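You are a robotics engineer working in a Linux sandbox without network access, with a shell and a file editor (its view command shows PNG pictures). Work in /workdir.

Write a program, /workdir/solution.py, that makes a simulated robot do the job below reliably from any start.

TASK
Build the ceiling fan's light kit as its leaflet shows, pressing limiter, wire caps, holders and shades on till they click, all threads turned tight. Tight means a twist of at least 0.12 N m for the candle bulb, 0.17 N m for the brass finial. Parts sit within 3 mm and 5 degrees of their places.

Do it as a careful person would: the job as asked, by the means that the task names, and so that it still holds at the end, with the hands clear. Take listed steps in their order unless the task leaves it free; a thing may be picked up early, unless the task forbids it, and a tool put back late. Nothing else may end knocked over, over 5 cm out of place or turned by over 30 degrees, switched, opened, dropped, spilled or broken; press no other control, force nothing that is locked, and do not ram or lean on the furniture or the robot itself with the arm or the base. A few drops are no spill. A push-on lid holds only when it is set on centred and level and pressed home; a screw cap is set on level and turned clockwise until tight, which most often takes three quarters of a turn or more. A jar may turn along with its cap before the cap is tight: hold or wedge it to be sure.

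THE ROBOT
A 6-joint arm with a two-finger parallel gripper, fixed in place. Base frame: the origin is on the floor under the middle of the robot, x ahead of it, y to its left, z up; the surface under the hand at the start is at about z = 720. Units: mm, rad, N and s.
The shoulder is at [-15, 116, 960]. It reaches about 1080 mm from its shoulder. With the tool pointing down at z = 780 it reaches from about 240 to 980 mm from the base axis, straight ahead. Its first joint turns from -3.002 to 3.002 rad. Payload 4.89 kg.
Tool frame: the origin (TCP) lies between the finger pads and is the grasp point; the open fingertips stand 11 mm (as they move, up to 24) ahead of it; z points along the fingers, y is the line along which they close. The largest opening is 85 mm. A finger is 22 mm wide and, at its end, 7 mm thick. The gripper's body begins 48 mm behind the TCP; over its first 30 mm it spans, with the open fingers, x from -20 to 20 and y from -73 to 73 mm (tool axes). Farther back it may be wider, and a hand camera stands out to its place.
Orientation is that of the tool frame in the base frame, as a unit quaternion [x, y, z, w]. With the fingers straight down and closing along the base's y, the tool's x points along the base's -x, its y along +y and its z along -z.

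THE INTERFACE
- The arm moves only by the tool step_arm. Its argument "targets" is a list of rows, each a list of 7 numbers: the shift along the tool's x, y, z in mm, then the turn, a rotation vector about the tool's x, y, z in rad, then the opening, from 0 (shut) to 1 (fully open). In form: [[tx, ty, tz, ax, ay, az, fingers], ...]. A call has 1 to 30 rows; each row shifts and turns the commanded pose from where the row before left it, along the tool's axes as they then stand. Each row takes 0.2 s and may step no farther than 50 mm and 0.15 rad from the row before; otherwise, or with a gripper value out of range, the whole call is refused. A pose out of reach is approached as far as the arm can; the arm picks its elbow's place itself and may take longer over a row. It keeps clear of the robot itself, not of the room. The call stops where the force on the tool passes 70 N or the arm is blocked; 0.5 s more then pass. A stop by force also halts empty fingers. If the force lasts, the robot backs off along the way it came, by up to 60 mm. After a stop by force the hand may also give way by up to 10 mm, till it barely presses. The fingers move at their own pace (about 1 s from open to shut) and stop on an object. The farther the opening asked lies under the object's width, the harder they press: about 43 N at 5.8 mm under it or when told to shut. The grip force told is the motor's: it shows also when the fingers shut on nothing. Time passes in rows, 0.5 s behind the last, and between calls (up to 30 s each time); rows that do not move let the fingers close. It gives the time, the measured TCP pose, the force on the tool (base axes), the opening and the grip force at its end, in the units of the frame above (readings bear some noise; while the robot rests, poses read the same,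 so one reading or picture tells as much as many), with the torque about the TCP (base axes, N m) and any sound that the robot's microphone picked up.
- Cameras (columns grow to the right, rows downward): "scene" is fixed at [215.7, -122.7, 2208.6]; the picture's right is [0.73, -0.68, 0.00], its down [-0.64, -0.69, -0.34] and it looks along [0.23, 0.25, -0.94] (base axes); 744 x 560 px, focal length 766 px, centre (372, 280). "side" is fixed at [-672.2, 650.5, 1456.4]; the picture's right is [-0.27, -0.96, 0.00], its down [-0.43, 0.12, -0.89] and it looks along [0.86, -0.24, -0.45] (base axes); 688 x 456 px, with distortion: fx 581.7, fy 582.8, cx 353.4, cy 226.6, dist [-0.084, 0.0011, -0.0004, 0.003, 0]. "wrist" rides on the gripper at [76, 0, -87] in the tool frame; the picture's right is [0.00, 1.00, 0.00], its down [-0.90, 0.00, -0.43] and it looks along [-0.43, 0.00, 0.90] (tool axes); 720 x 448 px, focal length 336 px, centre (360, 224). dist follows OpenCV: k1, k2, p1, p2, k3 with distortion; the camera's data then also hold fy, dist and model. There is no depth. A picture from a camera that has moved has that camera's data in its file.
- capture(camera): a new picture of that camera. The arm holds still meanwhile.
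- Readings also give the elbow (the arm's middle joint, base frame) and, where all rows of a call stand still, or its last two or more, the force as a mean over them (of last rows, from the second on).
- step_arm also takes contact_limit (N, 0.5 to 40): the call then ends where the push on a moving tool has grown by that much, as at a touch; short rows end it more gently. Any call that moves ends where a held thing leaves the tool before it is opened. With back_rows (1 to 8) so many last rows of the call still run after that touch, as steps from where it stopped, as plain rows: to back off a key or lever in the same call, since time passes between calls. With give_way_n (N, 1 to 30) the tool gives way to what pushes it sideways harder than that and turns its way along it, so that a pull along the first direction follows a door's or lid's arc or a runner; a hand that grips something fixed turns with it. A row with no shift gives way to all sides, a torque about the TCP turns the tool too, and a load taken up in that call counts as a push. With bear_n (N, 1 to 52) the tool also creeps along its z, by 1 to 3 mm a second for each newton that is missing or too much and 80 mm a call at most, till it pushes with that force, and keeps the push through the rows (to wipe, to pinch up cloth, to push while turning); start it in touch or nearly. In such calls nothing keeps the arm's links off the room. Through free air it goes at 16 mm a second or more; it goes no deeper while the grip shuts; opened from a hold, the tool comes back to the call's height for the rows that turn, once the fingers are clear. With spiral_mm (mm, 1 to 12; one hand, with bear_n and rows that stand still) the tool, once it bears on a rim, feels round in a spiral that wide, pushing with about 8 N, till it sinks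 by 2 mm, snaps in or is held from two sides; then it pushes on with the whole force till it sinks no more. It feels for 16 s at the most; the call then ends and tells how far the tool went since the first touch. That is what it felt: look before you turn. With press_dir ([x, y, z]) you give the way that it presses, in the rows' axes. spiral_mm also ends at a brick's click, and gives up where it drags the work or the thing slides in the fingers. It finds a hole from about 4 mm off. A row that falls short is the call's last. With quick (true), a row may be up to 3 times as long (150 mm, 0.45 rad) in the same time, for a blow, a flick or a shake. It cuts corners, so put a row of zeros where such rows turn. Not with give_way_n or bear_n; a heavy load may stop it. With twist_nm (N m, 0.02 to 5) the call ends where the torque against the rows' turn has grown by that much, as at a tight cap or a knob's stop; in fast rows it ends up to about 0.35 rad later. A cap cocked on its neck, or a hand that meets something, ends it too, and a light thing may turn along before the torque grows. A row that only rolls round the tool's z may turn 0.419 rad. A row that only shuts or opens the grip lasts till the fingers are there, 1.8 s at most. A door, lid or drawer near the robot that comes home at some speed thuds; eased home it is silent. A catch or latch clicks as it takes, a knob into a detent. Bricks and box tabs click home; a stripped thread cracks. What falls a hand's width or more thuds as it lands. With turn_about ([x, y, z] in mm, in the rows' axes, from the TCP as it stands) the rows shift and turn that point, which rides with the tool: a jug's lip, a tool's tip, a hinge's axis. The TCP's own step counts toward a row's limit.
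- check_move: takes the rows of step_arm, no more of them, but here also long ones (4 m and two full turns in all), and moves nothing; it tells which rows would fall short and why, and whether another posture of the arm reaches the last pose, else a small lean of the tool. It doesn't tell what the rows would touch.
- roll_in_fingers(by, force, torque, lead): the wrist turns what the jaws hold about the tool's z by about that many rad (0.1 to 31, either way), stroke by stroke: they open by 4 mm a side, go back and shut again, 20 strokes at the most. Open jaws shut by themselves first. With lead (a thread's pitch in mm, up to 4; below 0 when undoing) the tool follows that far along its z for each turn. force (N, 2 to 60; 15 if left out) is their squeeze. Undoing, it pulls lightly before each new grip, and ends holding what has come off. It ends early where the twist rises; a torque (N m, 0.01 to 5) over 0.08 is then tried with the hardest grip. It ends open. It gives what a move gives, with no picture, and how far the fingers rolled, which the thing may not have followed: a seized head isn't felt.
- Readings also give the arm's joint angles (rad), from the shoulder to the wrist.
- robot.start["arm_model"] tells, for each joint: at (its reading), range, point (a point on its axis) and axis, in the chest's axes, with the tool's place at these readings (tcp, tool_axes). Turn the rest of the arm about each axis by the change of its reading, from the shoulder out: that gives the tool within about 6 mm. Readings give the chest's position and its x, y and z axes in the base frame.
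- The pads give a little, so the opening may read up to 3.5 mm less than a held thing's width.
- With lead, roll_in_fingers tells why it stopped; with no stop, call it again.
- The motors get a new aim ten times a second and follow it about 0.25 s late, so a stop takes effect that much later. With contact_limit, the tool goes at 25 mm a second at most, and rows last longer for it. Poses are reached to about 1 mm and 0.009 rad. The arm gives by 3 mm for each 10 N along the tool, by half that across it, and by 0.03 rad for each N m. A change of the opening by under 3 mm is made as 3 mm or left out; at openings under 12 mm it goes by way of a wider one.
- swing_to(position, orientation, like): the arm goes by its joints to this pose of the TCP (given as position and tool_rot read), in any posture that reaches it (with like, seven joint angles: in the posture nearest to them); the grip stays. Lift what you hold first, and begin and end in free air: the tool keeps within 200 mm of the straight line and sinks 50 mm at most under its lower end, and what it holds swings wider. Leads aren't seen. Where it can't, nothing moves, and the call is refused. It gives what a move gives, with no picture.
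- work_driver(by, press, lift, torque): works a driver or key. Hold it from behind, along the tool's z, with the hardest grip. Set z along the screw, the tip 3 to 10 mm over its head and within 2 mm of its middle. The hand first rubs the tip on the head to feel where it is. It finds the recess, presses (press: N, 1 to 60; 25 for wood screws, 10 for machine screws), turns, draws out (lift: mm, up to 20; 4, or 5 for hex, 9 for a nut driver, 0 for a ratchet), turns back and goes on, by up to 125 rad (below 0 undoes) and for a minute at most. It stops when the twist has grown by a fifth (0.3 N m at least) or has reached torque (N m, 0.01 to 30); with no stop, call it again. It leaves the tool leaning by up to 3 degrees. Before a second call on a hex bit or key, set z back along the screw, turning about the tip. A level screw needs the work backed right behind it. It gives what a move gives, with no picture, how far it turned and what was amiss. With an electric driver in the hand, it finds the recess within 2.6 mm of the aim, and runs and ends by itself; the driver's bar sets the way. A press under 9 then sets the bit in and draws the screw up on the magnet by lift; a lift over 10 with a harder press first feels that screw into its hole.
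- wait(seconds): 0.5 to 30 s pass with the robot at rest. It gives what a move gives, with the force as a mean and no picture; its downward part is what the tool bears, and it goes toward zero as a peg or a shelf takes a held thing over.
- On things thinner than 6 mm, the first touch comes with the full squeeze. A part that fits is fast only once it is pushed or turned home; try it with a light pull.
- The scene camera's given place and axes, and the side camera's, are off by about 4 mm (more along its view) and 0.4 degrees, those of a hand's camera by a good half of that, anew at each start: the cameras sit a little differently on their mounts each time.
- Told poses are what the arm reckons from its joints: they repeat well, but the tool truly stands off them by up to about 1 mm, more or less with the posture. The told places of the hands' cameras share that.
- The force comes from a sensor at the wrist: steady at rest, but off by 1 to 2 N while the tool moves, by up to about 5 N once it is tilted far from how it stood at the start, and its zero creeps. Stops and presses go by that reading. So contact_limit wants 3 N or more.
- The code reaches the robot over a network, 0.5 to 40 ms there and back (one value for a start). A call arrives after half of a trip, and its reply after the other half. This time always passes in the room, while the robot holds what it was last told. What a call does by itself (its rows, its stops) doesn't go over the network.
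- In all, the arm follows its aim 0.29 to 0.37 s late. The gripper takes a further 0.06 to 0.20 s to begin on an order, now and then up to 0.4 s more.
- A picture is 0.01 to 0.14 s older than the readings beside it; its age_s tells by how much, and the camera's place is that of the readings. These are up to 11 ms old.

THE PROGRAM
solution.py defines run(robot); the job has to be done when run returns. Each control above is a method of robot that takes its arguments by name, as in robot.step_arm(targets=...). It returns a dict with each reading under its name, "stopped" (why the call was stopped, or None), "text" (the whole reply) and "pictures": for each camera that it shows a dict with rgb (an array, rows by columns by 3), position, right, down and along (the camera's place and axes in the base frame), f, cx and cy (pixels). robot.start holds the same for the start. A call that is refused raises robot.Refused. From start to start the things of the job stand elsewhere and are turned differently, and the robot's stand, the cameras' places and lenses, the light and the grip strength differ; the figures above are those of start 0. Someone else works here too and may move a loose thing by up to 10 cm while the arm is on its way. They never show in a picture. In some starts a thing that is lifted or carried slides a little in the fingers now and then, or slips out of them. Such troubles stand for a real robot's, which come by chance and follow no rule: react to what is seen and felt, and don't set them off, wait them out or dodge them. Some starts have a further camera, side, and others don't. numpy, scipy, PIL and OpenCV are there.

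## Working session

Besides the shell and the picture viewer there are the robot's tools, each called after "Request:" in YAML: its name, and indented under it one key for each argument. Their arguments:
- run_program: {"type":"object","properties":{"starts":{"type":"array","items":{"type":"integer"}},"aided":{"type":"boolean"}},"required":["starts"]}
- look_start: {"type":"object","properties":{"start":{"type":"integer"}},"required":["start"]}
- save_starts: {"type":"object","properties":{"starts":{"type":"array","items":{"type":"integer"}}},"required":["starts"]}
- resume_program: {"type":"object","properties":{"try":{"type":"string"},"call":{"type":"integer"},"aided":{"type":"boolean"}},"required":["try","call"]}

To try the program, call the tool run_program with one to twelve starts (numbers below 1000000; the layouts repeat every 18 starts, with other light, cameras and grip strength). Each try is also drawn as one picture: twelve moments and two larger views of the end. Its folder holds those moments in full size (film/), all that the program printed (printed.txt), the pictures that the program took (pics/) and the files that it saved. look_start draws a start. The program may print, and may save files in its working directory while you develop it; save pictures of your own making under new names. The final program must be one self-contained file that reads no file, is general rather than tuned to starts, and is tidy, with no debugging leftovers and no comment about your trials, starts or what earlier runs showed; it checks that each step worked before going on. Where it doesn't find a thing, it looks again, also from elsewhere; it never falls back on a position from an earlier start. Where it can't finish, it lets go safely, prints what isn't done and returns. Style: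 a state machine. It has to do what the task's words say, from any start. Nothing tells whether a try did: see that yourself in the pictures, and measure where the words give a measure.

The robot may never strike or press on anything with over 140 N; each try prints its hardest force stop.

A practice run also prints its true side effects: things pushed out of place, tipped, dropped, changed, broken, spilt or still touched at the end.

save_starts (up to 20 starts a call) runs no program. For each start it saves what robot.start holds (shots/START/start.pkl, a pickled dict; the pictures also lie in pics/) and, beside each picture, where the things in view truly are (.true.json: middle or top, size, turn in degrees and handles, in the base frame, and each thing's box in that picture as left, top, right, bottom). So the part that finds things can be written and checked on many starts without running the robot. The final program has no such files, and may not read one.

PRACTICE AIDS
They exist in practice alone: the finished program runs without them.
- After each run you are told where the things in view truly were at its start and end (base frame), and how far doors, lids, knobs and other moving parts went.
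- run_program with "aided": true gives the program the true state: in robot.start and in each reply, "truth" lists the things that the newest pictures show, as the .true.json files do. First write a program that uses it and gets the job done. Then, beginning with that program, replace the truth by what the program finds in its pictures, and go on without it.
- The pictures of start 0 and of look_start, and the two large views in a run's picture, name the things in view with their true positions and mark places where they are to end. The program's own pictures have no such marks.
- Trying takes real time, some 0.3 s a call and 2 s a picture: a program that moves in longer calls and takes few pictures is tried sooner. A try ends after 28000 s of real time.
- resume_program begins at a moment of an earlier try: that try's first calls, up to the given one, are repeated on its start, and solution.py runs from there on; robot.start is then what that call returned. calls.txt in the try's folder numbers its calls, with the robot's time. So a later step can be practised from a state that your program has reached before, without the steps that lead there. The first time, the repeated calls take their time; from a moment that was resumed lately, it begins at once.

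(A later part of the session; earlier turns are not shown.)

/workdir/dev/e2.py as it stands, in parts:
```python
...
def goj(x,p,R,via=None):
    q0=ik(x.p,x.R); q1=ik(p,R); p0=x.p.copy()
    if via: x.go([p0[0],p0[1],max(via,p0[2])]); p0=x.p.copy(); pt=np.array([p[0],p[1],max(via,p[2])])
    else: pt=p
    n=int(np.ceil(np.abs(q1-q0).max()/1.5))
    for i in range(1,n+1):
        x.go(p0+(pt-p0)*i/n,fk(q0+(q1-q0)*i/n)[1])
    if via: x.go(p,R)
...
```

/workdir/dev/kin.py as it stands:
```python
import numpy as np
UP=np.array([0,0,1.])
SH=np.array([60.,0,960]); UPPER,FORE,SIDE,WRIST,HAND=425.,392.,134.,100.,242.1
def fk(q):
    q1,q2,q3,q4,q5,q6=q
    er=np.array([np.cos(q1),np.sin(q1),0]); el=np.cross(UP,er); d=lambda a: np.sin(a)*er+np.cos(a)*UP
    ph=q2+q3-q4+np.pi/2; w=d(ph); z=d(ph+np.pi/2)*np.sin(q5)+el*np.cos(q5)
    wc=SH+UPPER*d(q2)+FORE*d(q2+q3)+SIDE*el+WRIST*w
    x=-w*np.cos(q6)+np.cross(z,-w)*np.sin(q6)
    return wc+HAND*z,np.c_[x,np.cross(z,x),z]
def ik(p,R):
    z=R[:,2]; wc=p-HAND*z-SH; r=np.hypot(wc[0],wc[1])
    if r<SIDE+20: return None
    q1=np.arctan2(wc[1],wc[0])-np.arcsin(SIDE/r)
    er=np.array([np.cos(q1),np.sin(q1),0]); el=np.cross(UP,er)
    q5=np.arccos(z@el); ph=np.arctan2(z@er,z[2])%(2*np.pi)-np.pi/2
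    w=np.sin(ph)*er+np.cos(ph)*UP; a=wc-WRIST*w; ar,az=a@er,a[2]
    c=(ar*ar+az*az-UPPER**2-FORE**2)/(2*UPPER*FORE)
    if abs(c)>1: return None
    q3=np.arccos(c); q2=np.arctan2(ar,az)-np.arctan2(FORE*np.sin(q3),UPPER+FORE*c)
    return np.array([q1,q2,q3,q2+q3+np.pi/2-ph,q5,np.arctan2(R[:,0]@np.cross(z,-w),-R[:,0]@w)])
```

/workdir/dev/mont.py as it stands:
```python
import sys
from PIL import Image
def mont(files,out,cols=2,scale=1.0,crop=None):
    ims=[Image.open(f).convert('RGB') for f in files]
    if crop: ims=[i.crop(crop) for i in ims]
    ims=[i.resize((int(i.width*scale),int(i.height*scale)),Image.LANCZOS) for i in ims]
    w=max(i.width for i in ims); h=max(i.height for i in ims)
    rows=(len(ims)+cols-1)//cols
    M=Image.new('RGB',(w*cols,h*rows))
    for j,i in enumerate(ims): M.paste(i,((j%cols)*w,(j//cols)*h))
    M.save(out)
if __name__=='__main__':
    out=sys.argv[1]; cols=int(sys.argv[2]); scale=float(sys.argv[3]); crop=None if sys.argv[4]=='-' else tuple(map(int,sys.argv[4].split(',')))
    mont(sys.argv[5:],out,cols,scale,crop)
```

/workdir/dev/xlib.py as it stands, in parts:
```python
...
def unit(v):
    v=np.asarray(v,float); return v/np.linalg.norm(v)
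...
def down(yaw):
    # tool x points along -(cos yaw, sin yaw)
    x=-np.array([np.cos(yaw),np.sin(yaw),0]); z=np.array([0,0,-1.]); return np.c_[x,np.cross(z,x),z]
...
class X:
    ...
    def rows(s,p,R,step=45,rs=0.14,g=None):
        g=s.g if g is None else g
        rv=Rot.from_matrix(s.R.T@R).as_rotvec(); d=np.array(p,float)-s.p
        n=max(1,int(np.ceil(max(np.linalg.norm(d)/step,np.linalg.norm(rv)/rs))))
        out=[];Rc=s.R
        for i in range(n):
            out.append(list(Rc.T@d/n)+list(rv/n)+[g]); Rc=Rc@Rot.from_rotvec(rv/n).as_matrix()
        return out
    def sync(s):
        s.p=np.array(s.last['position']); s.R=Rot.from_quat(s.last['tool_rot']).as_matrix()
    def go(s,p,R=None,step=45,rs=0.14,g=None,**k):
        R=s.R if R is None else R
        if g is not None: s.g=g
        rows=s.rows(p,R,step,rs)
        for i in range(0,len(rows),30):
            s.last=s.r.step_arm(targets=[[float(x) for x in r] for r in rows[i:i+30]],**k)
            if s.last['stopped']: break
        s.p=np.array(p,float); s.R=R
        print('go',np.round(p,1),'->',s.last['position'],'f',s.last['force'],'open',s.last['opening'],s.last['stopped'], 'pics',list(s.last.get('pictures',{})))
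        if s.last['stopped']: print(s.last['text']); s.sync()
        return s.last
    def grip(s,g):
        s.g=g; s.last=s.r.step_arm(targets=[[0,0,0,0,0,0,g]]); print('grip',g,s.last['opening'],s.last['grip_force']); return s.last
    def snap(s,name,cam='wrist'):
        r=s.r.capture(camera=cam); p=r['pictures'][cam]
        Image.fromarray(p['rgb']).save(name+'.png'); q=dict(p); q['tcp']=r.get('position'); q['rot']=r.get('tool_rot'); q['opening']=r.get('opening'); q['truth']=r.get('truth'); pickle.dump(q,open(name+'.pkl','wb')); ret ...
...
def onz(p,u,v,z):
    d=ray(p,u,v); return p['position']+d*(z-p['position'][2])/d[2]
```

View /workdir/v/c.png

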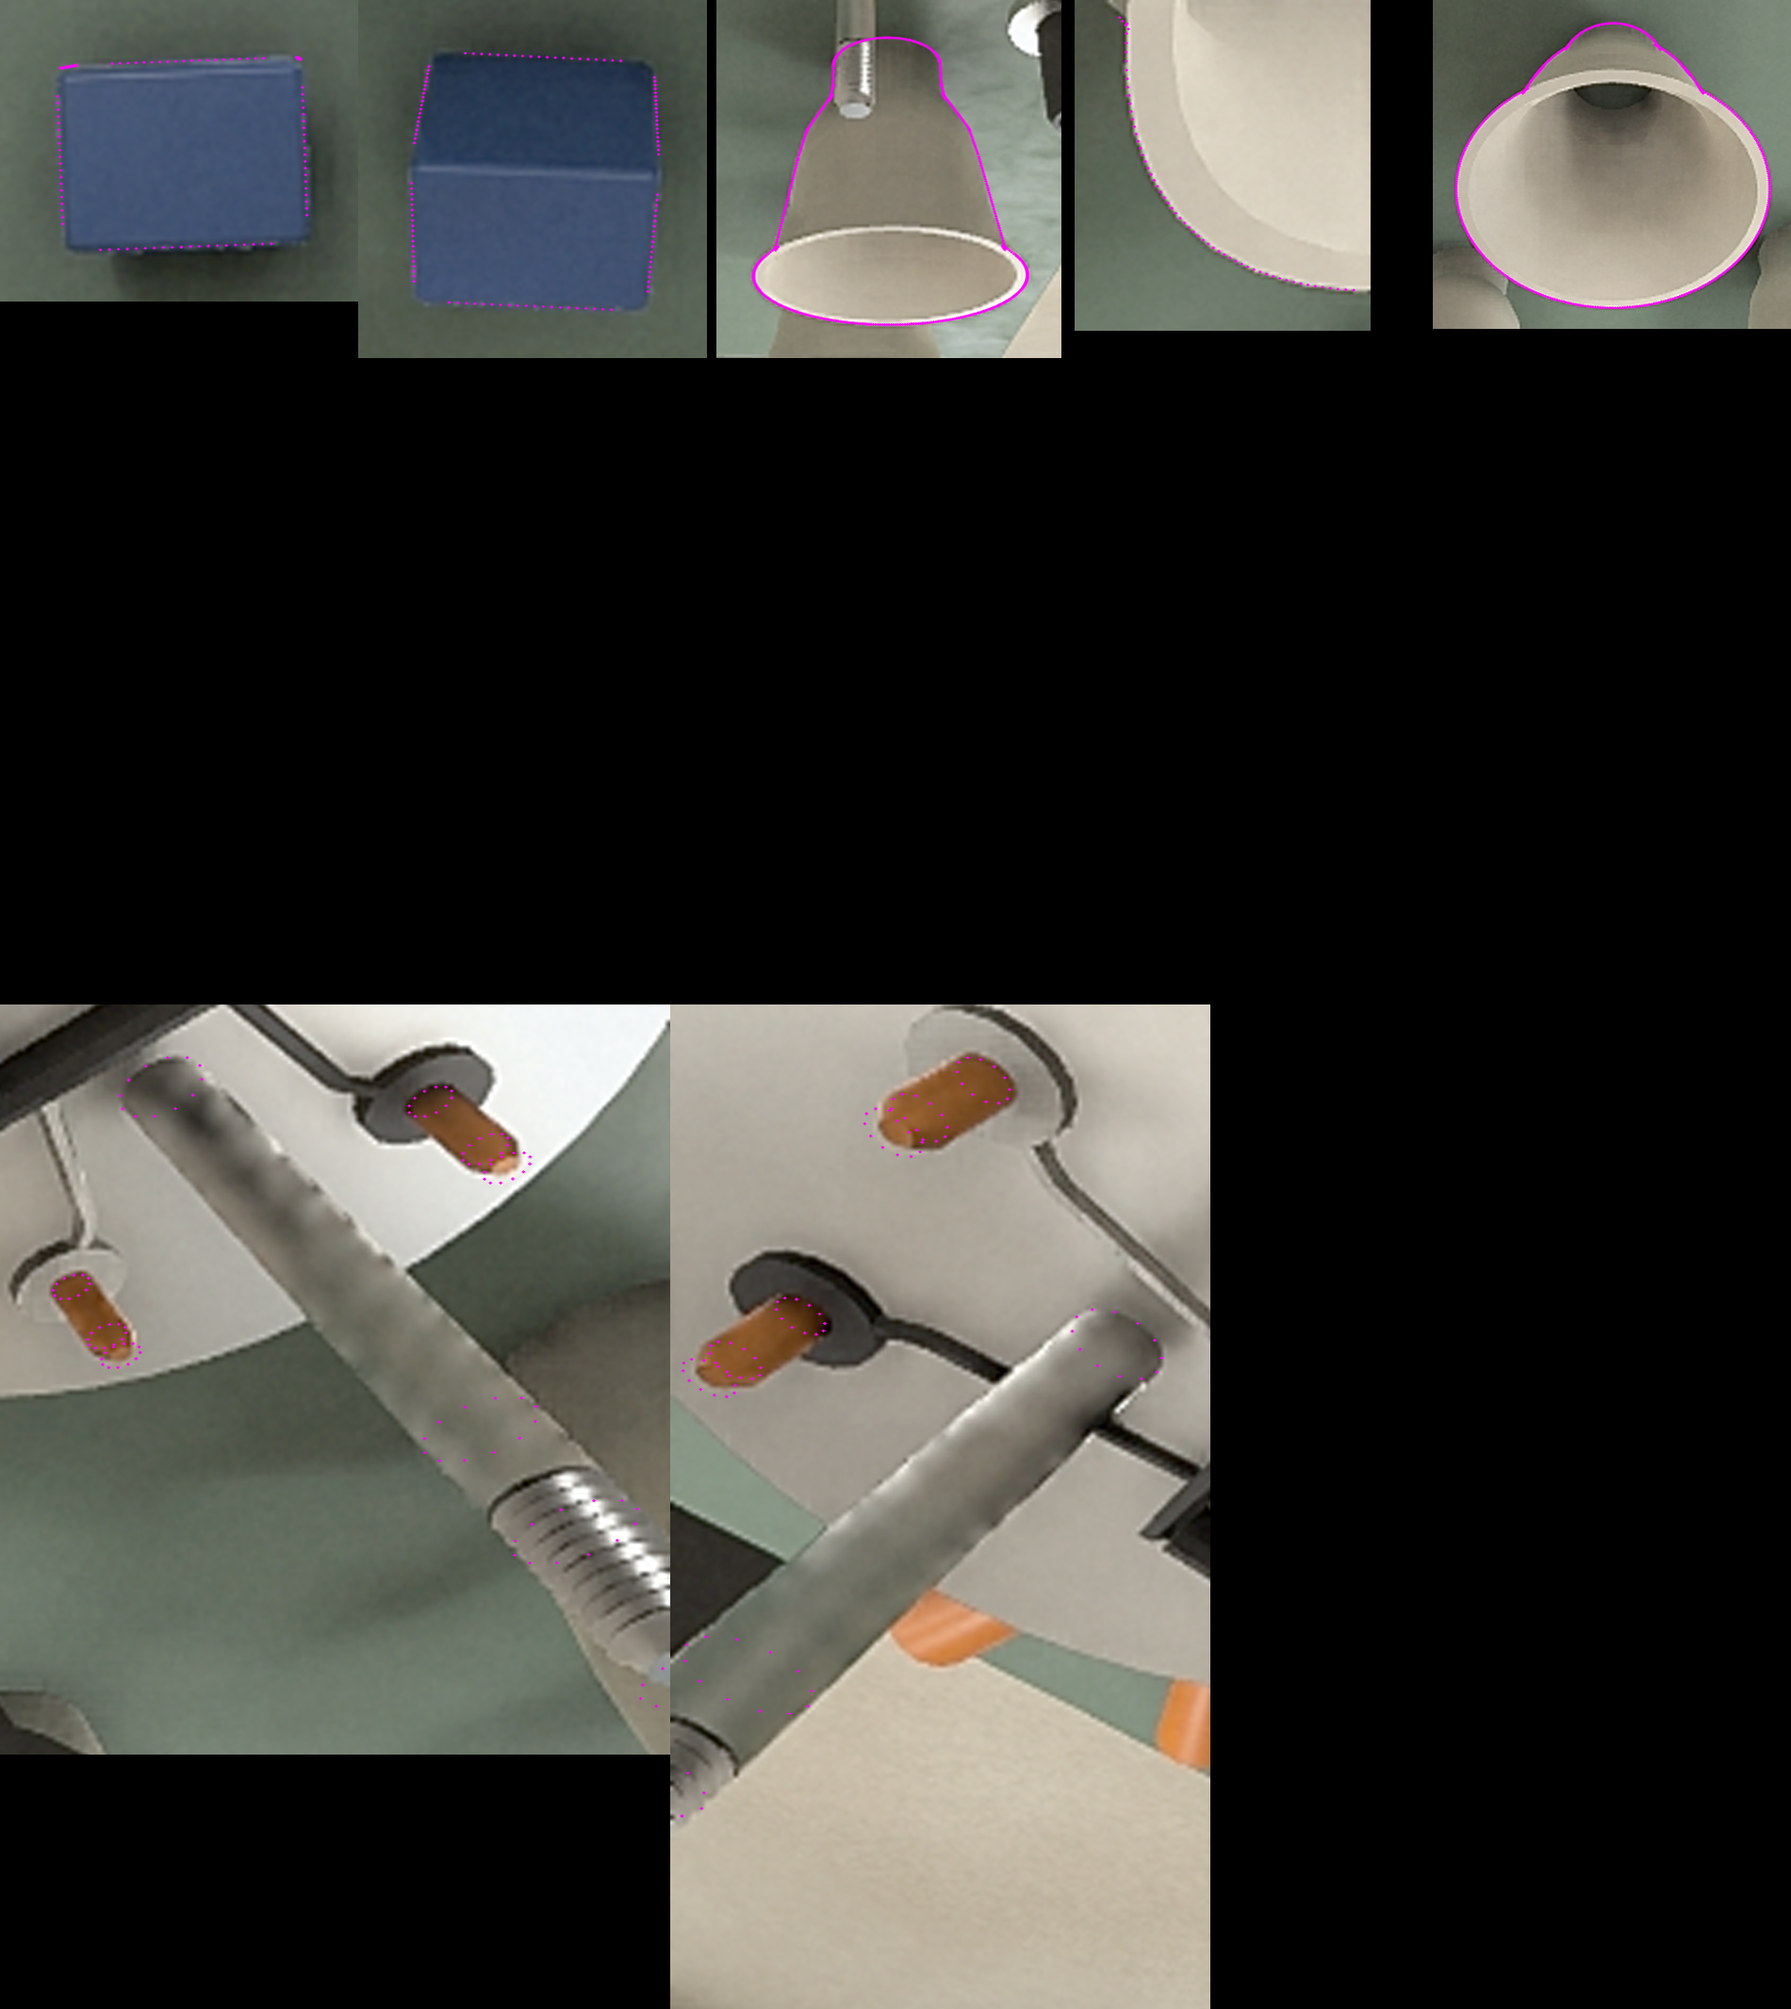

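```bash
cd /workdir
cat > dev/e3.py <<'EOF'
def run(robot):
    x=X(robot)
    s=robot.start['pictures']['side']; c=s['position']+s['along']*360
    z=unit(s['down']); h=unit(s['right'])
    p=c+z*95
    x.go([300,420,1050],down(0.9))
    for n,xx,g in (('sideA',h,1.0),('sideA0',h,0.0),('sideB0',np.cross(z,h),0.0),('sideB3',np.cross(z,h),0.3),('sideB',np.cross(z,h),1.0)):
        R=np.c_[xx,np.cross(z,xx),z]; print(ik(p,R)); goj(x,p,R); x.grip(g); x.snap(n,'side'); print(n,x.last['position'],x.last['tool_rot'])
    goj(x,np.array([400,350,1050.]),down(0.5)); goj(x,np.array([700,-300,1000.]),down(-0.3))
    x.go([700,-300,1000]); x.snap('scene','scene')
    x.go([640,-150,1000]); x.go([690,-60,800])
    for g in (1.0,0.7,0.45,0.3,0.15,0.0):
        x.go([690,-60,765],g=g); x.grip(g); x.snap('fing%02d'%(g*10))
        x.go([690,-60,725],step=4,contact_limit=4); print('touch',g,x.last['position'],x.last['opening'],x.last['force'])
        r=robot.wait(seconds=0.5); print(r['position'],r['force'])
EOF
cat dev/xlib.py dev/kin.py dev/e2.py dev/e3.py > solution.py; python3 - <<'EOF'
import json
for t in json.load(open('/workdir/shots/1/pics/000_scene.true.json'))['things']: print(t['name'],t['centre'])
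import sys; sys.path.insert(0,'/workdir/dev')
from xlib import *
p=pickle.load(open('/workdir/shots/1/start.pkl','rb'))['pictures']['scene']
for uv in [(360,290),(390,290),(465,325),(315,295)]: print(onz(p,uv[0]*744/660,uv[1]*744/660,730))
EOF
```

```text
fan light fitter [602.0, 127.0, 791.0]
hub cover [861.0, -58.0, 747.0]
shade holder [619.0, -102.0, 730.0]
candle bulb [775.0, -23.0, 736.0]
glass shade [410.0, 512.0, 768.0]
shade holder [943.0, -165.0, 730.0]
candle bulb [889.0, 43.0, 738.0]
glass shade [481.0, 314.0, 768.0]
shade holder [727.0, -202.0, 730.0]
candle bulb [822.0, 111.0, 738.0]
glass shade [371.0, 170.0, 768.0]
shade holder [986.0, -260.0, 730.0]
candle bulb [970.0, 79.0, 738.0]
glass shade [239.0, 334.0, 768.0]
wire cap [745.0, 73.0, 727.0]
wire cap [734.0, 181.0, 727.0]
[630.32001368 -26.86314827 730.        ]
[698.66827509 -50.63488344 730.        ]
[ 834.28851976 -187.83001049  730.        ]
[523.84268448  -2.9585848  730.        ]
```

```bash
cd /workdir; sed -i 's/690,-60/835,-270/g; s/x.go(\[640,-150,1000\]); //' dev/e3.py; cat dev/xlib.py dev/kin.py dev/e2.py dev/e3.py > solution.py; sed -i "s/        print('go',/        if 0: print('go',/" solution.py
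```

```text
(no output)
```

Request:
run_program:
  starts: [1]

```text
start 1: the program ran to its end; ended at 64 s after 53 calls; force stops 0; side effects: none; picture: runs/005_start1/film.png
truly, at the start (base frame, mm): fan light fitter middle [602.0, 127.0, 791.0], turned -43.0 degrees; hub cover middle [861.0, -58.0, 747.0], turned -45.0 degrees; shade holder middle [619.0, -102.0, 730.0], turned -61.0 degrees; candle bulb middle [775.0, -23.0, 736.0], turned -122.0 degrees; glass shade middle [410.0, 512.0, 768.0], turned 180.0 degrees; shade holder middle [943.0, -165.0, 730.0], turned 133.0 degrees; candle bulb middle [889.0, 43.0, 738.0], turned -145.0 degrees; glass shade middle [481.0, 314.0, 768.0], turned 47.0 degrees; shade holder middle [727.0, -202.0, 730.0], turned -20.0 degrees; candle bulb middle [822.0, 111.0, 738.0], turned 56.0 degrees; glass shade middle [371.0, 170.0, 768.0], turned -45.0 degrees; shade holder middle [986.0, -260.0, 730.0], turned 129.0 degrees; candle bulb middle [970.0, 79.0, 738.0], turned 140.0 degrees; glass shade middle [239.0, 334.0, 768.0], turned -149.0 degrees; wire cap middle [745.0, 73.0, 727.0], turned 3.0 degrees; wire cap middle [734.0, 181.0, 727.0], turned 34.0 degrees
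truly, at the end (base frame, mm): fan light fitter middle [602.0, 127.0, 791.0], turned -43.0 degrees; hub cover middle [861.0, -58.0, 747.0], turned -45.0 degrees; shade holder middle [619.0, -102.0, 730.0], turned -61.0 degrees; candle bulb middle [775.0, -23.0, 736.0], turned -122.0 degrees; glass shade middle [410.0, 512.0, 768.0], turned 180.0 degrees; shade holder middle [943.0, -165.0, 730.0], turned 133.0 degrees; candle bulb middle [889.0, 43.0, 738.0], turned -145.0 degrees; glass shade middle [481.0, 314.0, 768.0], turned 47.0 degrees; shade holder middle [727.0, -202.0, 730.0], turned -20.0 degrees; candle bulb middle [822.0, 111.0, 738.0], turned 56.0 degrees; glass shade middle [371.0, 170.0, 768.0], turned -45.0 degrees; shade holder middle [986.0, -260.0, 730.0], turned 129.0 degrees; candle bulb middle [970.0, 79.0, 738.0], turned 140.0 degrees; glass shade middle [239.0, 334.0, 768.0], turned -149.0 degrees; wire cap middle [745.0, 73.0, 727.0], turned 3.0 degrees; wire cap middle [734.0, 181.0, 727.0], turned 34.0 degrees
.077, 1.569, -0.201]
elbow: [385.0, -170.0, 1175.1]
joints allow a turn about the tool's z of: [3.142, -2.793]
chest position: [0.1, -0.1, 960.0]
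chest axes: [[1.0, 0.0, 0.0], [0.0, 1.0, 0.0], [0.0, 0.0, 1.0]]
stopped in row 8: the force on the tool changed by as much as was asked; the commanded pose now lies on the row's line, as far along as the tool got
touch 0.45 [835.0, -270.0, 742.6] 38.4 [-0.2, 0.2, 0.3]
[835.0, -270.1, 742.7] [0.1, 0.2, 0.1]
grip 0.3 25.2 0.1
time: 51.7
position: [834.8, -269.8, 743.7]
tool_rot: [0.149, 0.989, 0.001, 0.0]
force: [0.2, -0.6, 1.6]
wrist_torque: [0.07, 0.0, 0.01]
opening: 25.2
grip_force: 0.1
joint angles: [-0.499, 1.038, 0.0, 1.037, 2.075, 1.569, -0.201]
elbow: [384.9, -169.0, 1174.9]
joints allow a turn about the tool's z of: [3.142, -2.793]
chest position: [0.1, -0.1, 960.0]
chest axes: [[1.0, 0.0, 0.0], [0.0, 1.0, 0.0], [0.0, 0.0, 1.0]]
stopped in row 8: the force on the tool changed by as much as was asked; the commanded pose now lies on the row's line, as far along as the tool got
touch 0.3 [834.8, -269.8, 743.7] 25.2 [0.2, -0.6, 1.6]
[834.8, -269.9, 743.7] [0.3, -0.7, 0.9]
grip 0.15 12.3 0.0
time: 57.4
position: [834.7, -269.6, 744.3]
tool_rot: [0.149, 0.989, 0.001, 0.0]
force: [0.4, 0.2, 1.8]
wrist_torque: [-0.04, 0.02, 0.0]
opening: 12.3
grip_force: 0.1
joint angles: [-0.499, 1.038, 0.0, 1.037, 2.075, 1.569, -0.201]
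elbow: [385.0, -169.0, 1176.0]
joints allow a turn about the tool's z of: [3.142, -2.793]
chest position: [0.1, -0.1, 960.0]
chest axes: [[1.0, 0.0, 0.0], [0.0, 1.0, 0.0], [0.0, 0.0, 1.0]]
stopped in row 7: the force on the tool changed by as much as was asked; the commanded pose now lies on the row's line, as far along as the tool got
touch 0.15 [834.7, -269.6, 744.3] 12.3 [0.4, 0.2, 1.8]
[834.7, -269.6, 744.3] [-0.1, -0.1, 1.0]
grip 0.0 0.0 31.4
time: 63.1
position: [834.9, -270.5, 743.7]
tool_rot: [0.149, 0.989, 0.002, 0.0]
force: [0.2, 0.4, 1.5]
wrist_torque: [-0.08, -0.02, 0.01]
opening: 0.0
grip_force: 31.9
joint angles: [-0.501, 1.04, 0.0, 1.035, 2.075, 1.567, -0.201]
elbow: [384.9, -170.2, 1175.0]
joints allow a turn about the tool's z of: [3.142, -2.793]
chest position: [0.1, -0.1, 960.0]
chest axes: [[1.0, 0.0, 0.0], [0.0, 1.0, 0.0], [0.0, 0.0, 1.0]]
stopped in row 8: the force on the tool changed by as much as was asked; the commanded pose now lies on the row's line, as far along as the tool got
touch 0.0 [834.9, -270.5, 743.7] 0.0 [0.2, 0.4, 1.5]
[834.9, -270.4, 743.7] [0.0, 0.2, 0.4]
```

```bash
cd /workdir; R=runs/005_start1; grep -E "^(touch|side|grip )" $R/printed.txt; python3 dev/mont.py v/a.png 3 1.3 130,0,600,456 $R/sideA.png $R/sideA0.png $R/sideB0.png $R/sideB3.png $R/sideB.png;  python3 dev/mont.py v/b.png 3 0.85 0,224,720,448 $R/fing*.png
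```

```text
grip 1.0 85.2 0.2
sideA [4.4, 478.7, 969.8] [-0.554, 0.81, 0.157, -0.109]
grip 0.0 0.0 32.8
sideA0 [4.4, 478.7, 969.8] [-0.554, 0.81, 0.157, -0.109]
grip 0.0 0.0 32.7
sideB0 [4.4, 478.9, 969.9] [0.18, 0.965, 0.037, -0.189]
grip 0.3 26.0 0.1
sideB3 [4.4, 478.9, 969.9] [0.18, 0.965, 0.037, -0.189]
grip 1.0 85.2 0.1
sideB [4.4, 478.9, 969.9] [0.18, 0.965, 0.037, -0.189]
grip 1.0 85.2 0.1
touch 1.0 [835.1, -269.0, 730.6] 85.2 [0.0, 0.5, 0.6]
grip 0.7 59.1 0.0
touch 0.7 [835.6, -270.2, 739.0] 59.1 [-0.5, 0.1, 1.4]
grip 0.45 38.4 0.0
touch 0.45 [835.0, -270.0, 742.6] 38.4 [-0.2, 0.2, 0.3]
grip 0.3 25.2 0.1
touch 0.3 [834.8, -269.8, 743.7] 25.2 [0.2, -0.6, 1.6]
grip 0.15 12.3 0.0
touch 0.15 [834.7, -269.6, 744.3] 12.3 [0.4, 0.2, 1.8]
grip 0.0 0.0 31.4
touch 0.0 [834.9, -270.5, 743.7] 0.0 [0.2, 0.4, 1.5]
```

View /workdir/v/a.png

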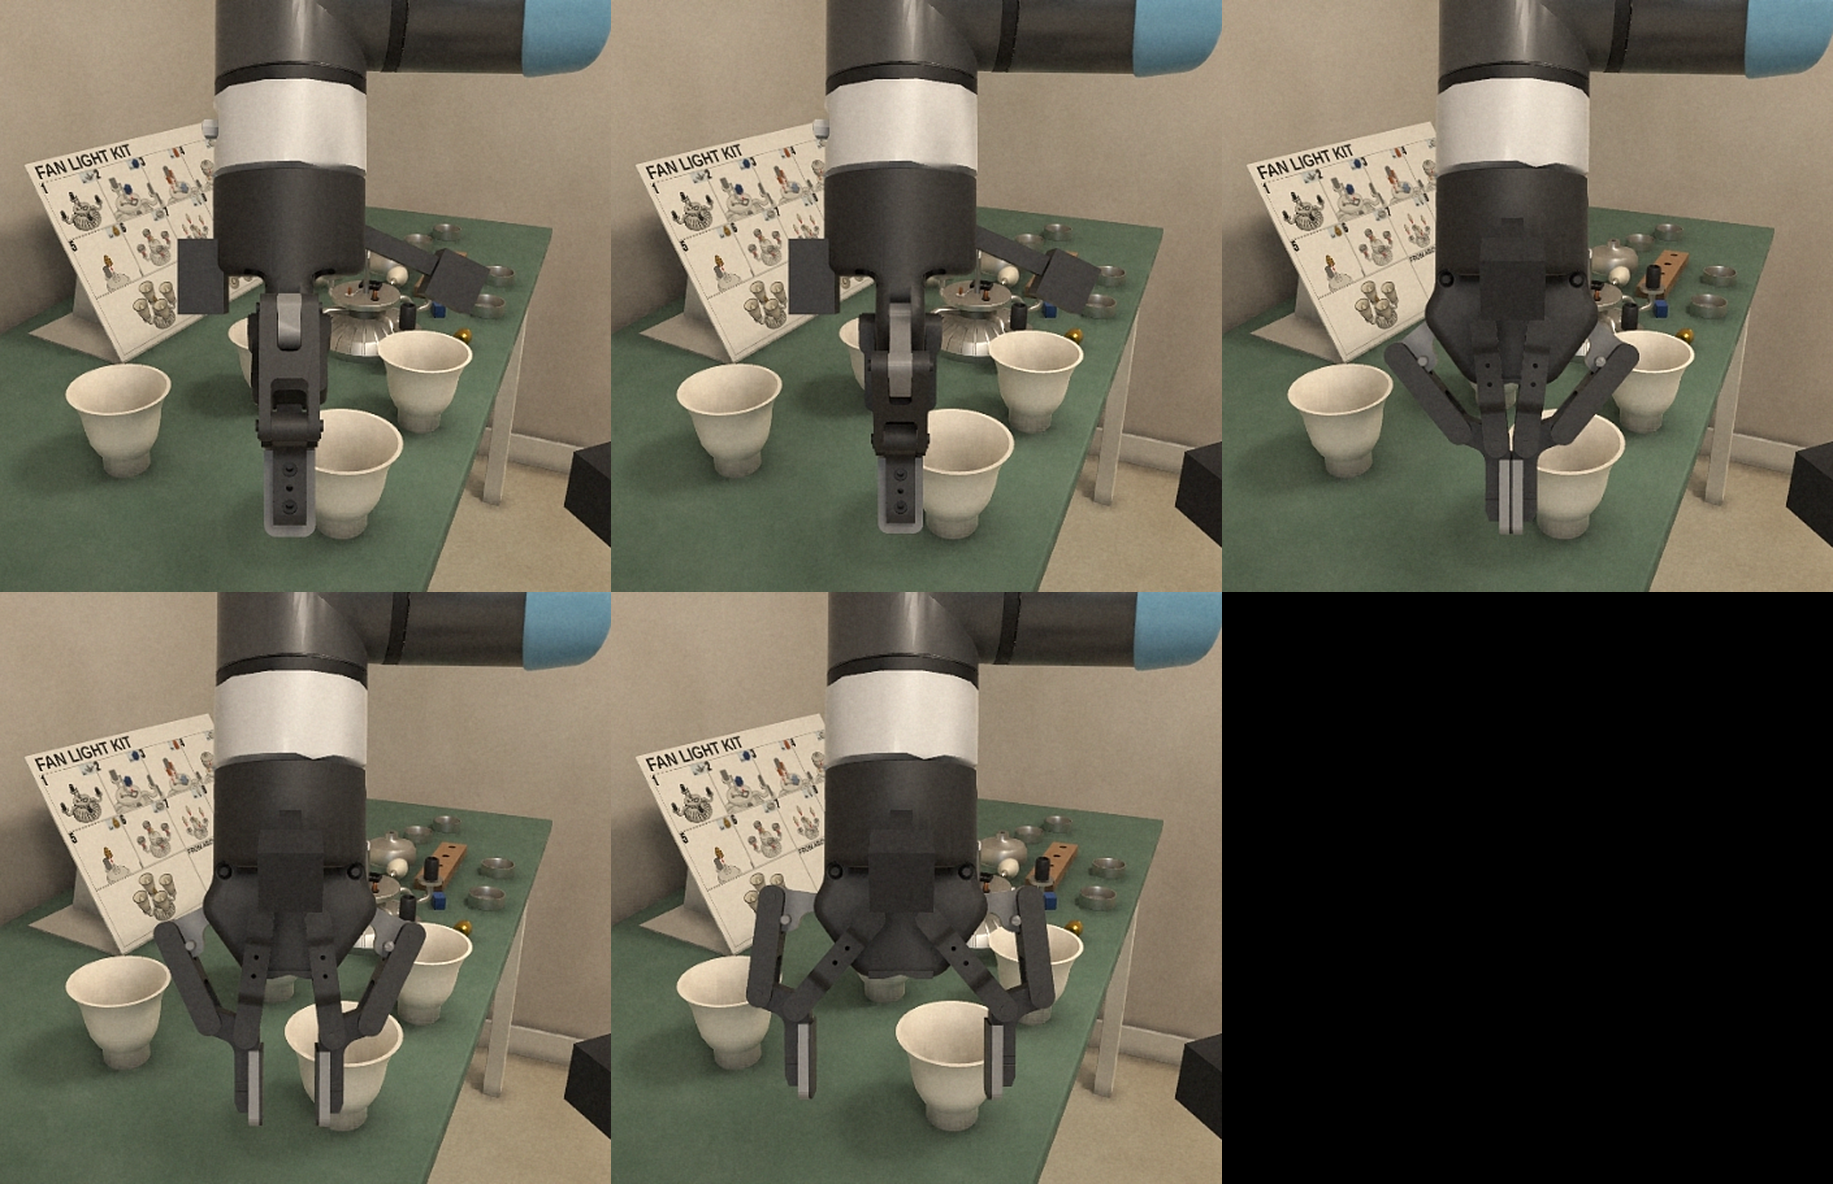

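View /workdir/v/b.png

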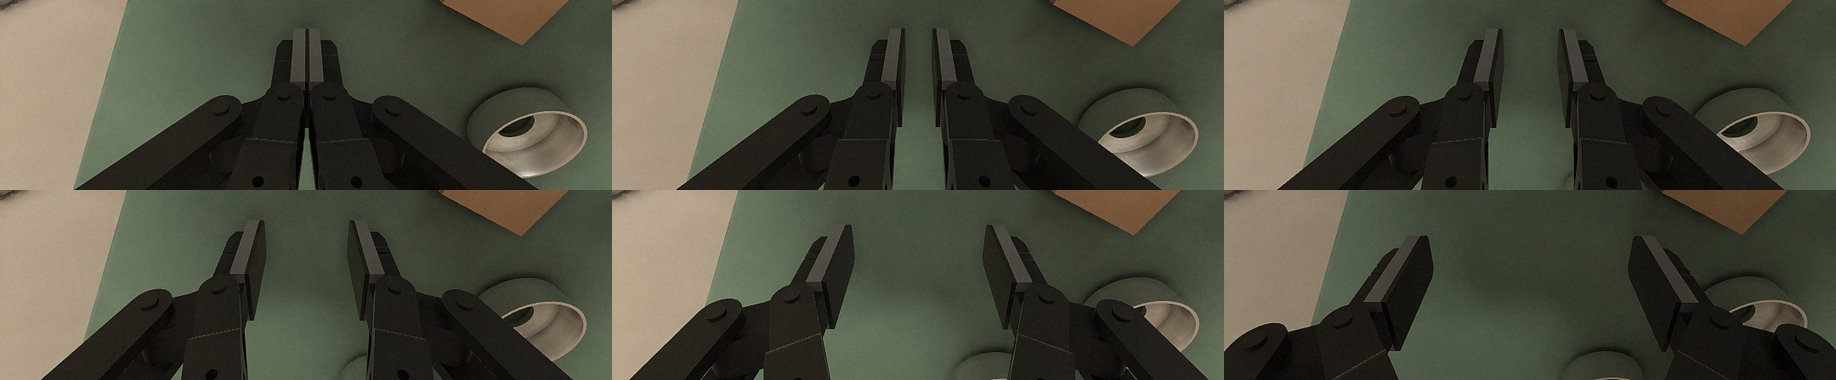

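```bash
cd /workdir
cat > dev/e4lib.py <<'EOF'
import re
UP=np.array([0,0,1.])
def hz(deg): return np.array([np.cos(np.radians(deg)),np.sin(np.radians(deg)),0])
def tool(z,x):
    z=unit(z); x=unit(x-z*(x@z)); return np.c_[x,np.cross(z,x),z]
def tip(w): return 11+np.sqrt(57.3**2-(36.8-(85-w)/2)**2)-43.9
def brief(r,tag=''):
    t=[l for l in r['text'].split('\n') if not re.match('(time|position|tool_rot|force|wrist_torque|opening|grip_force|joint angles|elbow|chest|joints allow|truth)',l)]
    print(tag,'t',r.get('time'),r.get('position'),'F',r.get('force'),'T',r.get('wrist_torque'),'o',r.get('opening'),r.get('grip_force'),' | '.join(t)[:330])
class Y(X):
    def step(s,rows,tag='',**k):
        s.last=s.r.step_arm(targets=[[float(a) for a in r] for r in rows],**k); s.sync()
        if tag or s.last['stopped'] or 'sound' in s.last['text']: brief(s.last,tag)
        return s.last
    def to(s,p,R=None,step=45,tag='',fine=0,**k):
        R=s.R if R is None else R; rows=s.rows(p,R,step)
        for i in range(0,len(rows),30): s.step(rows[i:i+30],tag,**k)
        for i in range(fine):
            e=np.linalg.norm(s.p-p); a=Rot.from_matrix(s.R.T@R).magnitude()
            if e<0.25 and a<0.004: break
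            s.step(s.rows(p,R)+[[0]*6+[s.g]])
        if fine: print('  err',i,(s.p-p).round(2),round(Rot.from_matrix(s.R.T@R).magnitude(),4))
    def trip(s,p,R,via=930):
        q0=ik(s.p,s.R); q1=ik(p,R); assert q1 is not None and abs(q1[5])<3.05,q1
        if s.p[2]<via: s.to([s.p[0],s.p[1],via])
        p0=s.p.copy(); pt=np.array([p[0],p[1],max(via,p[2])]); n=int(np.ceil(np.abs(q1-q0).max()/1.5))
        for i in range(1,n+1): s.to(p0+(pt-p0)*i/n,fk(q0+(q1-q0)*i/n)[1])
        s.to(p,R,fine=3)
    def width(s,w,tag='grip'):
        s.g=w/85; s.step([[0]*6+[s.g]],tag)
    def still(s,n,tag,**k): return s.step([[0]*6+[s.g]]*n,tag,**k)
FR=Rot.from_euler('z',-48.536,degrees=True).as_matrix(); FT=np.array([512.16,312.89,721.24])
def F(*p): return FR@np.array(p,float)+FT
def carry(x,Rg,pg,Ro,po,Rd,pd):
    D=Rd@Ro.T; return pd+D@(pg-po),D@Rg
def axes(a,y): y=unit(y-a*(y@a)); return np.c_[np.cross(y,a),y,a]
EOF
cat > dev/e4.py <<'EOF'
def run(robot):
    x=Y(robot)
    # limiter
    po=np.array([715.26,-70.66,721.]); R=down(np.radians(2.3)); pg=po+UP*(9+tip(24))
    x.g=45/85; x.trip(pg+UP*30,R); x.to(pg,R,fine=3); x.width(0); x.to(pg+UP*50,tag='lift'); x.snap('limheld')
    Rd=down(np.radians(-48.536)); pd=F(25,0,73+9+tip(24))
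    x.trip(pd+UP*12,Rd); x.snap('limover'); x.to(pd-UP*2,step=2,contact_limit=4,tag='down'); print('gap',x.p-pd)
    for f in (10,20,30,45):
        x.still(5,'bear%d'%f,bear_n=f); print('gap',x.p-pd)
        if 'click' in x.last['text']: break
    x.width(40); x.to(x.p+UP*40); x.snap('limdone')
    # cap
    a=hz(26.3)*np.sin(np.radians(96.5))+UP*np.cos(np.radians(96.5)); po=np.array([399.94,205.8,728.7])
    y=np.cross(UP,hz(26.3)); Ro=axes(a,y)
    th=np.radians(50); h=hz(26.3); z=-h*np.sin(th)-UP*np.cos(th); Rg=tool(z,UP)
    corner=po+h*16; corner[2]=722.0; pg=corner+Rg[:,0]*11-z*tip(14)
    print(ik(pg,Rg))
    x.g=30/85; x.trip(pg-z*25+UP*20,Rg,via=960); x.snap('cappre'); x.to(pg,Rg,fine=3,tag='at'); x.width(0); x.to(pg+UP*40,tag='lift'); x.snap('capheld')
EOF
cat dev/xlib.py dev/kin.py dev/e4lib.py dev/e4.py > solution.py; python3 - <<'EOF'
exec(open('/workdir/solution.py').read())
for yaw,po in ((26.3,[400,205.8,728.7]),(64,[436,179,728.7])):
    h=hz(yaw)
    for s in (-79.2,79.2):
        for t in (-79.2,79.2):
            d=F(s,t,97)-po; print(yaw,round(d@h),round(d@np.cross(UP,h)),round(d[2]))
    d=F(0,0,142)-po; print(yaw,'rod',round(d@h),round(d@np.cross(UP,h)),round(d[2]))
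EOF
```

```text
26.3 51 102 90
26.3 204 143 90
26.3 92 -51 90
26.3 245 -9 90
26.3 rod 148 46 135
64 111 94 90
64 257 33 90
64 50 -53 90
64 197 -113 90
64 rod 154 -10 135
```

```bash
cd /workdir; python3 - <<'EOF'
s=open('dev/e4.py').read()
s=s[:s.index("    # cap")]+'''    # cap
    po=np.array([399.94,205.8,728.7]); pg=po+hz(26.3)*12; pg[2]=722.5+tip(14); R=down(np.radians(26.3))
    x.g=30/85; x.trip(pg+UP*25,R); x.to(pg,R,fine=3); x.width(0); x.to(pg+UP*40,tag='lift'); x.snap('capheld0')
    yaw=-135; pg=np.array([780,-50,pg[2]-0.3]); R=down(np.radians(yaw)); po=pg-hz(yaw)*12; po[2]=728.4
    x.trip(pg+UP*15,R); x.to(pg,R,step=4,fine=2); x.width(30); x.to(pg+UP*40); x.snap('capput')
    a=hz(yaw)*np.sin(np.radians(96.5))+UP*np.cos(np.radians(96.5))
    y=np.cross(UP,hz(yaw)); Ro=axes(a,y)
    th=np.radians(52); h=hz(yaw); z=-h*np.sin(th)-UP*np.cos(th); Rg=tool(z,UP)
    corner=po+h*17; corner[2]=721.3; pg=corner+Rg[:,0]*11-z*tip(14)
    x.trip(pg-z*15+UP*20,Rg,via=800); x.snap('cappre'); x.to(pg,Rg,fine=3,tag='at'); x.width(0); x.to(pg+UP*40,tag='lift'); x.snap('capheld')
    for yy in (90,-90):
        p,R=carry(x,Rg,pg,Ro,po,axes(UP,FR@hz(yy)),F(-20,19,75))
        if (FR.T@R[:,2])[0]>0: break
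    print('place',p,R[:,2],ik(p,R))
    x.trip(p+UP*20,R); x.snap('capover'); x.to(p+UP*0.5,step=1.5,contact_limit=4,tag='down'); print('gap',x.p-p); x.snap('capon')
    x.width(26); x.to(x.p-R[:,2]*25+UP*10); x.snap('capfree')
    R=down(np.radians(-48.536-43.5+90)); p=F(-20,19,75+21.5+tip(0)); x.g=0; x.trip(p+UP*20,R); x.snap('cappress'); x.to(p-UP*2,step=2,contact_limit=4,tag='down'); print('gap',x.p-p)
    for f in (8,15,25,35,45):
        x.still(5,'bear%d'%f,bear_n=f); print('gap',x.p-p)
        if 'click' in x.last['text']: break
    x.to(x.p+UP*40); x.width(85); x.snap('capdone')
'''
open('dev/e4.py','w').write(s)
EOF
cat dev/xlib.py dev/kin.py dev/e4lib.py dev/e4.py > solution.py
```

```text
(no output)
```

Request:
run_program:
  starts: [0]

```text
start 0: the program ran to its end; ended at 116 s after 97 calls; force stops 0; side effects: lk fitter is still touched; picture: runs/006_start0/film.png
truly, at the start (base frame, mm): fan light fitter middle [511.0, 313.0, 791.0], turned -49.0 degrees; hub cover middle [853.0, 213.0, 747.0], turned 170.0 degrees; shade holder middle [558.0, 105.0, 730.0], turned -49.0 degrees; candle bulb middle [645.0, 464.0, 738.0], turned 163.0 degrees; glass shade middle [304.0, 694.0, 768.0], turned -138.0 degrees; shade holder middle [609.0, -7.0, 730.0], turned -41.0 degrees; candle bulb middle [649.0, 213.0, 738.0], turned 171.0 degrees; glass shade middle [414.0, 591.0, 768.0], turned 175.0 degrees; shade holder middle [858.0, -130.0, 730.0], turned -92.0 degrees; candle bulb middle [759.0, 275.0, 738.0], turned 9.0 degrees; glass shade middle [330.0, 449.0, 768.0], turned -42.0 degrees; shade holder middle [888.0, 43.0, 730.0], turned 15.0 degrees; candle bulb middle [684.0, 15.0, 738.0], turned 127.0 degrees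; glass shade middle [216.0, 565.0, 768.0], turned 152.0 degrees; wire cap middle [409.0, 211.0, 727.0], turned 26.0 degrees; wire cap middle [441.0, 189.0, 727.0], turned 64.0 degrees
truly, at the end (base frame, mm): fan light fitter middle [510.0, 290.0, 791.0], turned -48.0 degrees; hub cover middle [853.0, 213.0, 747.0], turned 170.0 degrees; shade holder middle [558.0, 105.0, 730.0], turned -49.0 degrees; candle bulb middle [645.0, 464.0, 738.0], turned 163.0 degrees; glass shade middle [304.0, 694.0, 768.0], turned -138.0 degrees; shade holder middle [609.0, -7.0, 730.0], turned -41.0 degrees; candle bulb middle [649.0, 213.0, 738.0], turned 171.0 degrees; glass shade middle [414.0, 591.0, 768.0], turned 175.0 degrees; shade holder middle [858.0, -130.0, 730.0], turned -92.0 degrees; candle bulb middle [759.0, 275.0, 738.0], turned 9.0 degrees; glass shade middle [330.0, 449.0, 768.0], turned -42.0 degrees; shade holder middle [888.0, 43.0, 730.0], turned 15.0 degrees; candle bulb middle [684.0, 15.0, 738.0], turned 127.0 degrees; glass shade middle [216.0, 565.0, 768.0], turned 152.0 degrees; wire cap middle [510.0, 317.0, 807.0], turned 138.0 degrees; wire cap middle [441.0, 189.0, 727.0], turned 64.0 degrees
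4   0.28 -0.99] 0.0056
  err 2 [-0.7  -0.42 -0.39] 0.0023
grip t 48.1 [410.0, 210.7, 746.5] F [0.0, -0.2, -0.5] T [0.04, 0.0, 0.0] o 14.8 42.4 mean force: [0.04, -0.28, -0.49]
lift t 49.0 [410.3, 211.4, 788.1] F [0.1, -0.3, -0.4] T [0.04, 0.02, -0.03] o 14.8 43.0 
  err 2 [0.   0.   0.11] 0.0071
  err 1 [-0.1  -0.3   0.31] 0.0081
grip t 65.2 [779.7, -50.5, 746.0] F [0.0, 0.3, 0.0] T [-0.03, 0.0, 0.0] o 29.7 0.1 mean force: [0.1, 0.28, 0.95]
  err 2 [-0.61 -0.31 -0.82] 0.0096
at t 73.9 [767.7, -62.4, 744.8] F [0.9, 0.6, 0.7] T [-0.07, 0.11, 0.05] o 29.7 0.0 
  err 2 [ 0.03 -0.17  0.12] 0.0071
grip t 78.3 [767.7, -62.5, 745.1] F [1.1, 0.5, 0.4] T [-0.04, 0.12, 0.06] o 13.2 43.1 mean force: [0.98, 0.69, 0.46]
lift t 79.1 [768.3, -62.1, 785.1] F [0.7, -0.2, 0.0] T [0.05, 0.06, 0.05] o 13.2 43.1 
place [500.03942563 355.3016079  823.6172538 ] [ 0.4641066  -0.52524171 -0.71325045] [0.74234968 0.58685877 1.92048077 2.48899928 2.34729666 1.59696423]
  err 2 [ 0.36 -0.2  -0.22] 0.0056
down t 92.8 [499.8, 355.7, 824.3] F [0.8, -1.3, 1.2] T [0.09, 0.04, 0.0] o 13.2 43.0 
gap [-0.23942563  0.3983921   0.6827462 ]
grip t 94.2 [499.2, 356.4, 824.4] F [0.3, -0.9, 0.5] T [0.09, 0.02, 0.01] o 26.0 0.0 mean force: [0.72, -1.23, 0.48]
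  err 2 [-0.16 -0.06 -0.66] 0.0102
down t 105.5 [513.1, 340.2, 843.9] F [-0.1, 0.2, 0.8] T [-0.02, 0.0, 0.01] o 0.0 32.8 stopped in row 11: the force on the tool changed by as much as was asked; the commanded pose now lies on the row's line, as far along as the tool got
gap [-0.05507958 -0.25827555  2.04421271]
bear8 t 107.2 [513.6, 340.3, 843.5] F [-1.1, -0.4, 7.6] T [-0.04, 0.01, 0.01] o 0.0 32.8 mean force: [-0.93, -0.14, 7.32]
gap [ 0.44492042 -0.15827555  1.64421271]
bear15 t 108.8 [513.7, 341.1, 843.1] F [-1.2, -1.4, 15.9] T [-0.08, 0.05, 0.01] o 0.0 32.7 mean force: [-0.89, -0.8, 13.7]
gap [0.54492042 0.64172445 1.24421271]
bear25 t 110.4 [513.5, 340.7, 842.4] F [-5.7, -1.2, 26.1] T [-0.47, 0.08, -0.06] o 0.0 33.0 mean force: [-3.97, -0.6, 23.49] | heard: snap
gap [0.34492042 0.24172445 0.54421271]
bear35 t 112.0 [513.5, 340.7, 842.3] F [-6.0, 0.0, 35.5] T [-0.57, 0.13, -0.03] o 0.0 33.0 mean force: [-5.66, 0.11, 33.81]
gap [0.34492042 0.24172445 0.44421271]
bear45 t 113.6 [513.6, 340.8, 842.2] F [-8.0, -0.8, 44.9] T [-0.65, 0.19, -0.02] o 0.0 33.2 mean force: [-7.2, -0.91, 43.32]
gap [0.44492042 0.34172445 0.34421271]
grip t 116.4 [512.6, 341.1, 863.7] F [-0.1, 3.4, 1.0] T [-0.11, -0.03, -0.02] o 85.7 0.0 mean force: [0.03, 3.93, 0.44]
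```

```bash
cd /workdir; R=runs/006_start0; head -24 $R/printed.txt | cut -c1-220; python3 dev/mont.py v/a.png 4 1.6 210,130,510,400 $R/{limheld,limover,limdone,capheld0,cappre,capheld,capover,capon,capfree,cappress,capdone}.png
```

```text
  err 2 [ 0.84  0.16 -0.05] 0.011
  err 2 [ 0.24 -0.24 -0.55] 0.0036
grip t 13.1 [715.5, -70.9, 753.6] F [-0.2, -0.6, 0.1] T [0.08, -0.04, 0.0] o 24.1 42.3 mean force: [-0.29, -0.39, -0.16]
lift t 14.1 [715.1, -70.8, 803.8] F [0.1, -0.4, -0.7] T [0.05, 0.0, -0.02] o 24.1 42.7 
  err 2 [ 0.49 -0.06  0.21] 0.0106
down t 25.4 [529.2, 294.2, 828.8] F [0.4, 0.2, 0.2] T [-0.03, 0.04, 0.0] o 24.1 43.0 stopped in row 8: the force on the tool changed by as much as was asked; the commanded pose now lies on the row's line, as far along as
gap [0.48626663 0.04429773 1.50738812]
bear10 t 27.0 [529.3, 294.3, 828.7] F [-2.0, -0.8, 9.9] T [-0.03, 0.1, 0.01] o 24.1 42.5 mean force: [-1.91, -0.66, 9.39]
gap [0.58626663 0.14429773 1.40738812]
bear20 t 28.6 [529.3, 294.2, 828.6] F [-4.5, -1.4, 19.6] T [-0.09, 0.14, -0.01] o 24.1 42.7 mean force: [-4.11, -1.47, 18.13]
gap [0.58626663 0.04429773 1.30738812]
bear30 t 30.2 [529.0, 294.2, 827.5] F [-10.0, -5.1, 30.0] T [-0.07, 0.09, -0.02] o 24.1 42.4 mean force: [-8.48, -3.58, 28.0] | heard: snap
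gap [0.28626663 0.04429773 0.20738812]
bear45 t 31.8 [529.1, 294.2, 827.4] F [-12.4, -5.9, 44.8] T [-0.16, 0.3, -0.02] o 24.1 43.2 mean force: [-12.33, -5.8, 42.83]
gap [0.38626663 0.04429773 0.10738812]
grip t 33.9 [529.2, 294.2, 827.4] F [0.1, -0.2, 0.0] T [0.03, -0.01, -0.01] o 39.5 0.0 mean force: [-0.04, -0.13, -0.05]
  err 2 [-0.4   0.28 -0.99] 0.0056
  err 2 [-0.7  -0.42 -0.39] 0.0023
grip t 48.1 [410.0, 210.7, 746.5] F [0.0, -0.2, -0.5] T [0.04, 0.0, 0.0] o 14.8 42.4 mean force: [0.04, -0.28, -0.49]
lift t 49.0 [410.3, 211.4, 788.1] F [0.1, -0.3, -0.4] T [0.04, 0.02, -0.03] o 14.8 43.0 
  err 2 [0.   0.   0.11] 0.0071
  err 1 [-0.1  -0.3   0.31] 0.0081
grip t 65.2 [779.7, -50.5, 746.0] F [0.0, 0.3, 0.0] T [-0.03, 0.0, 0.0] o 29.7 0.1 mean force: [0.1, 0.28, 0.95]
  err 2 [-0.61 -0.31 -0.82] 0.0096
```

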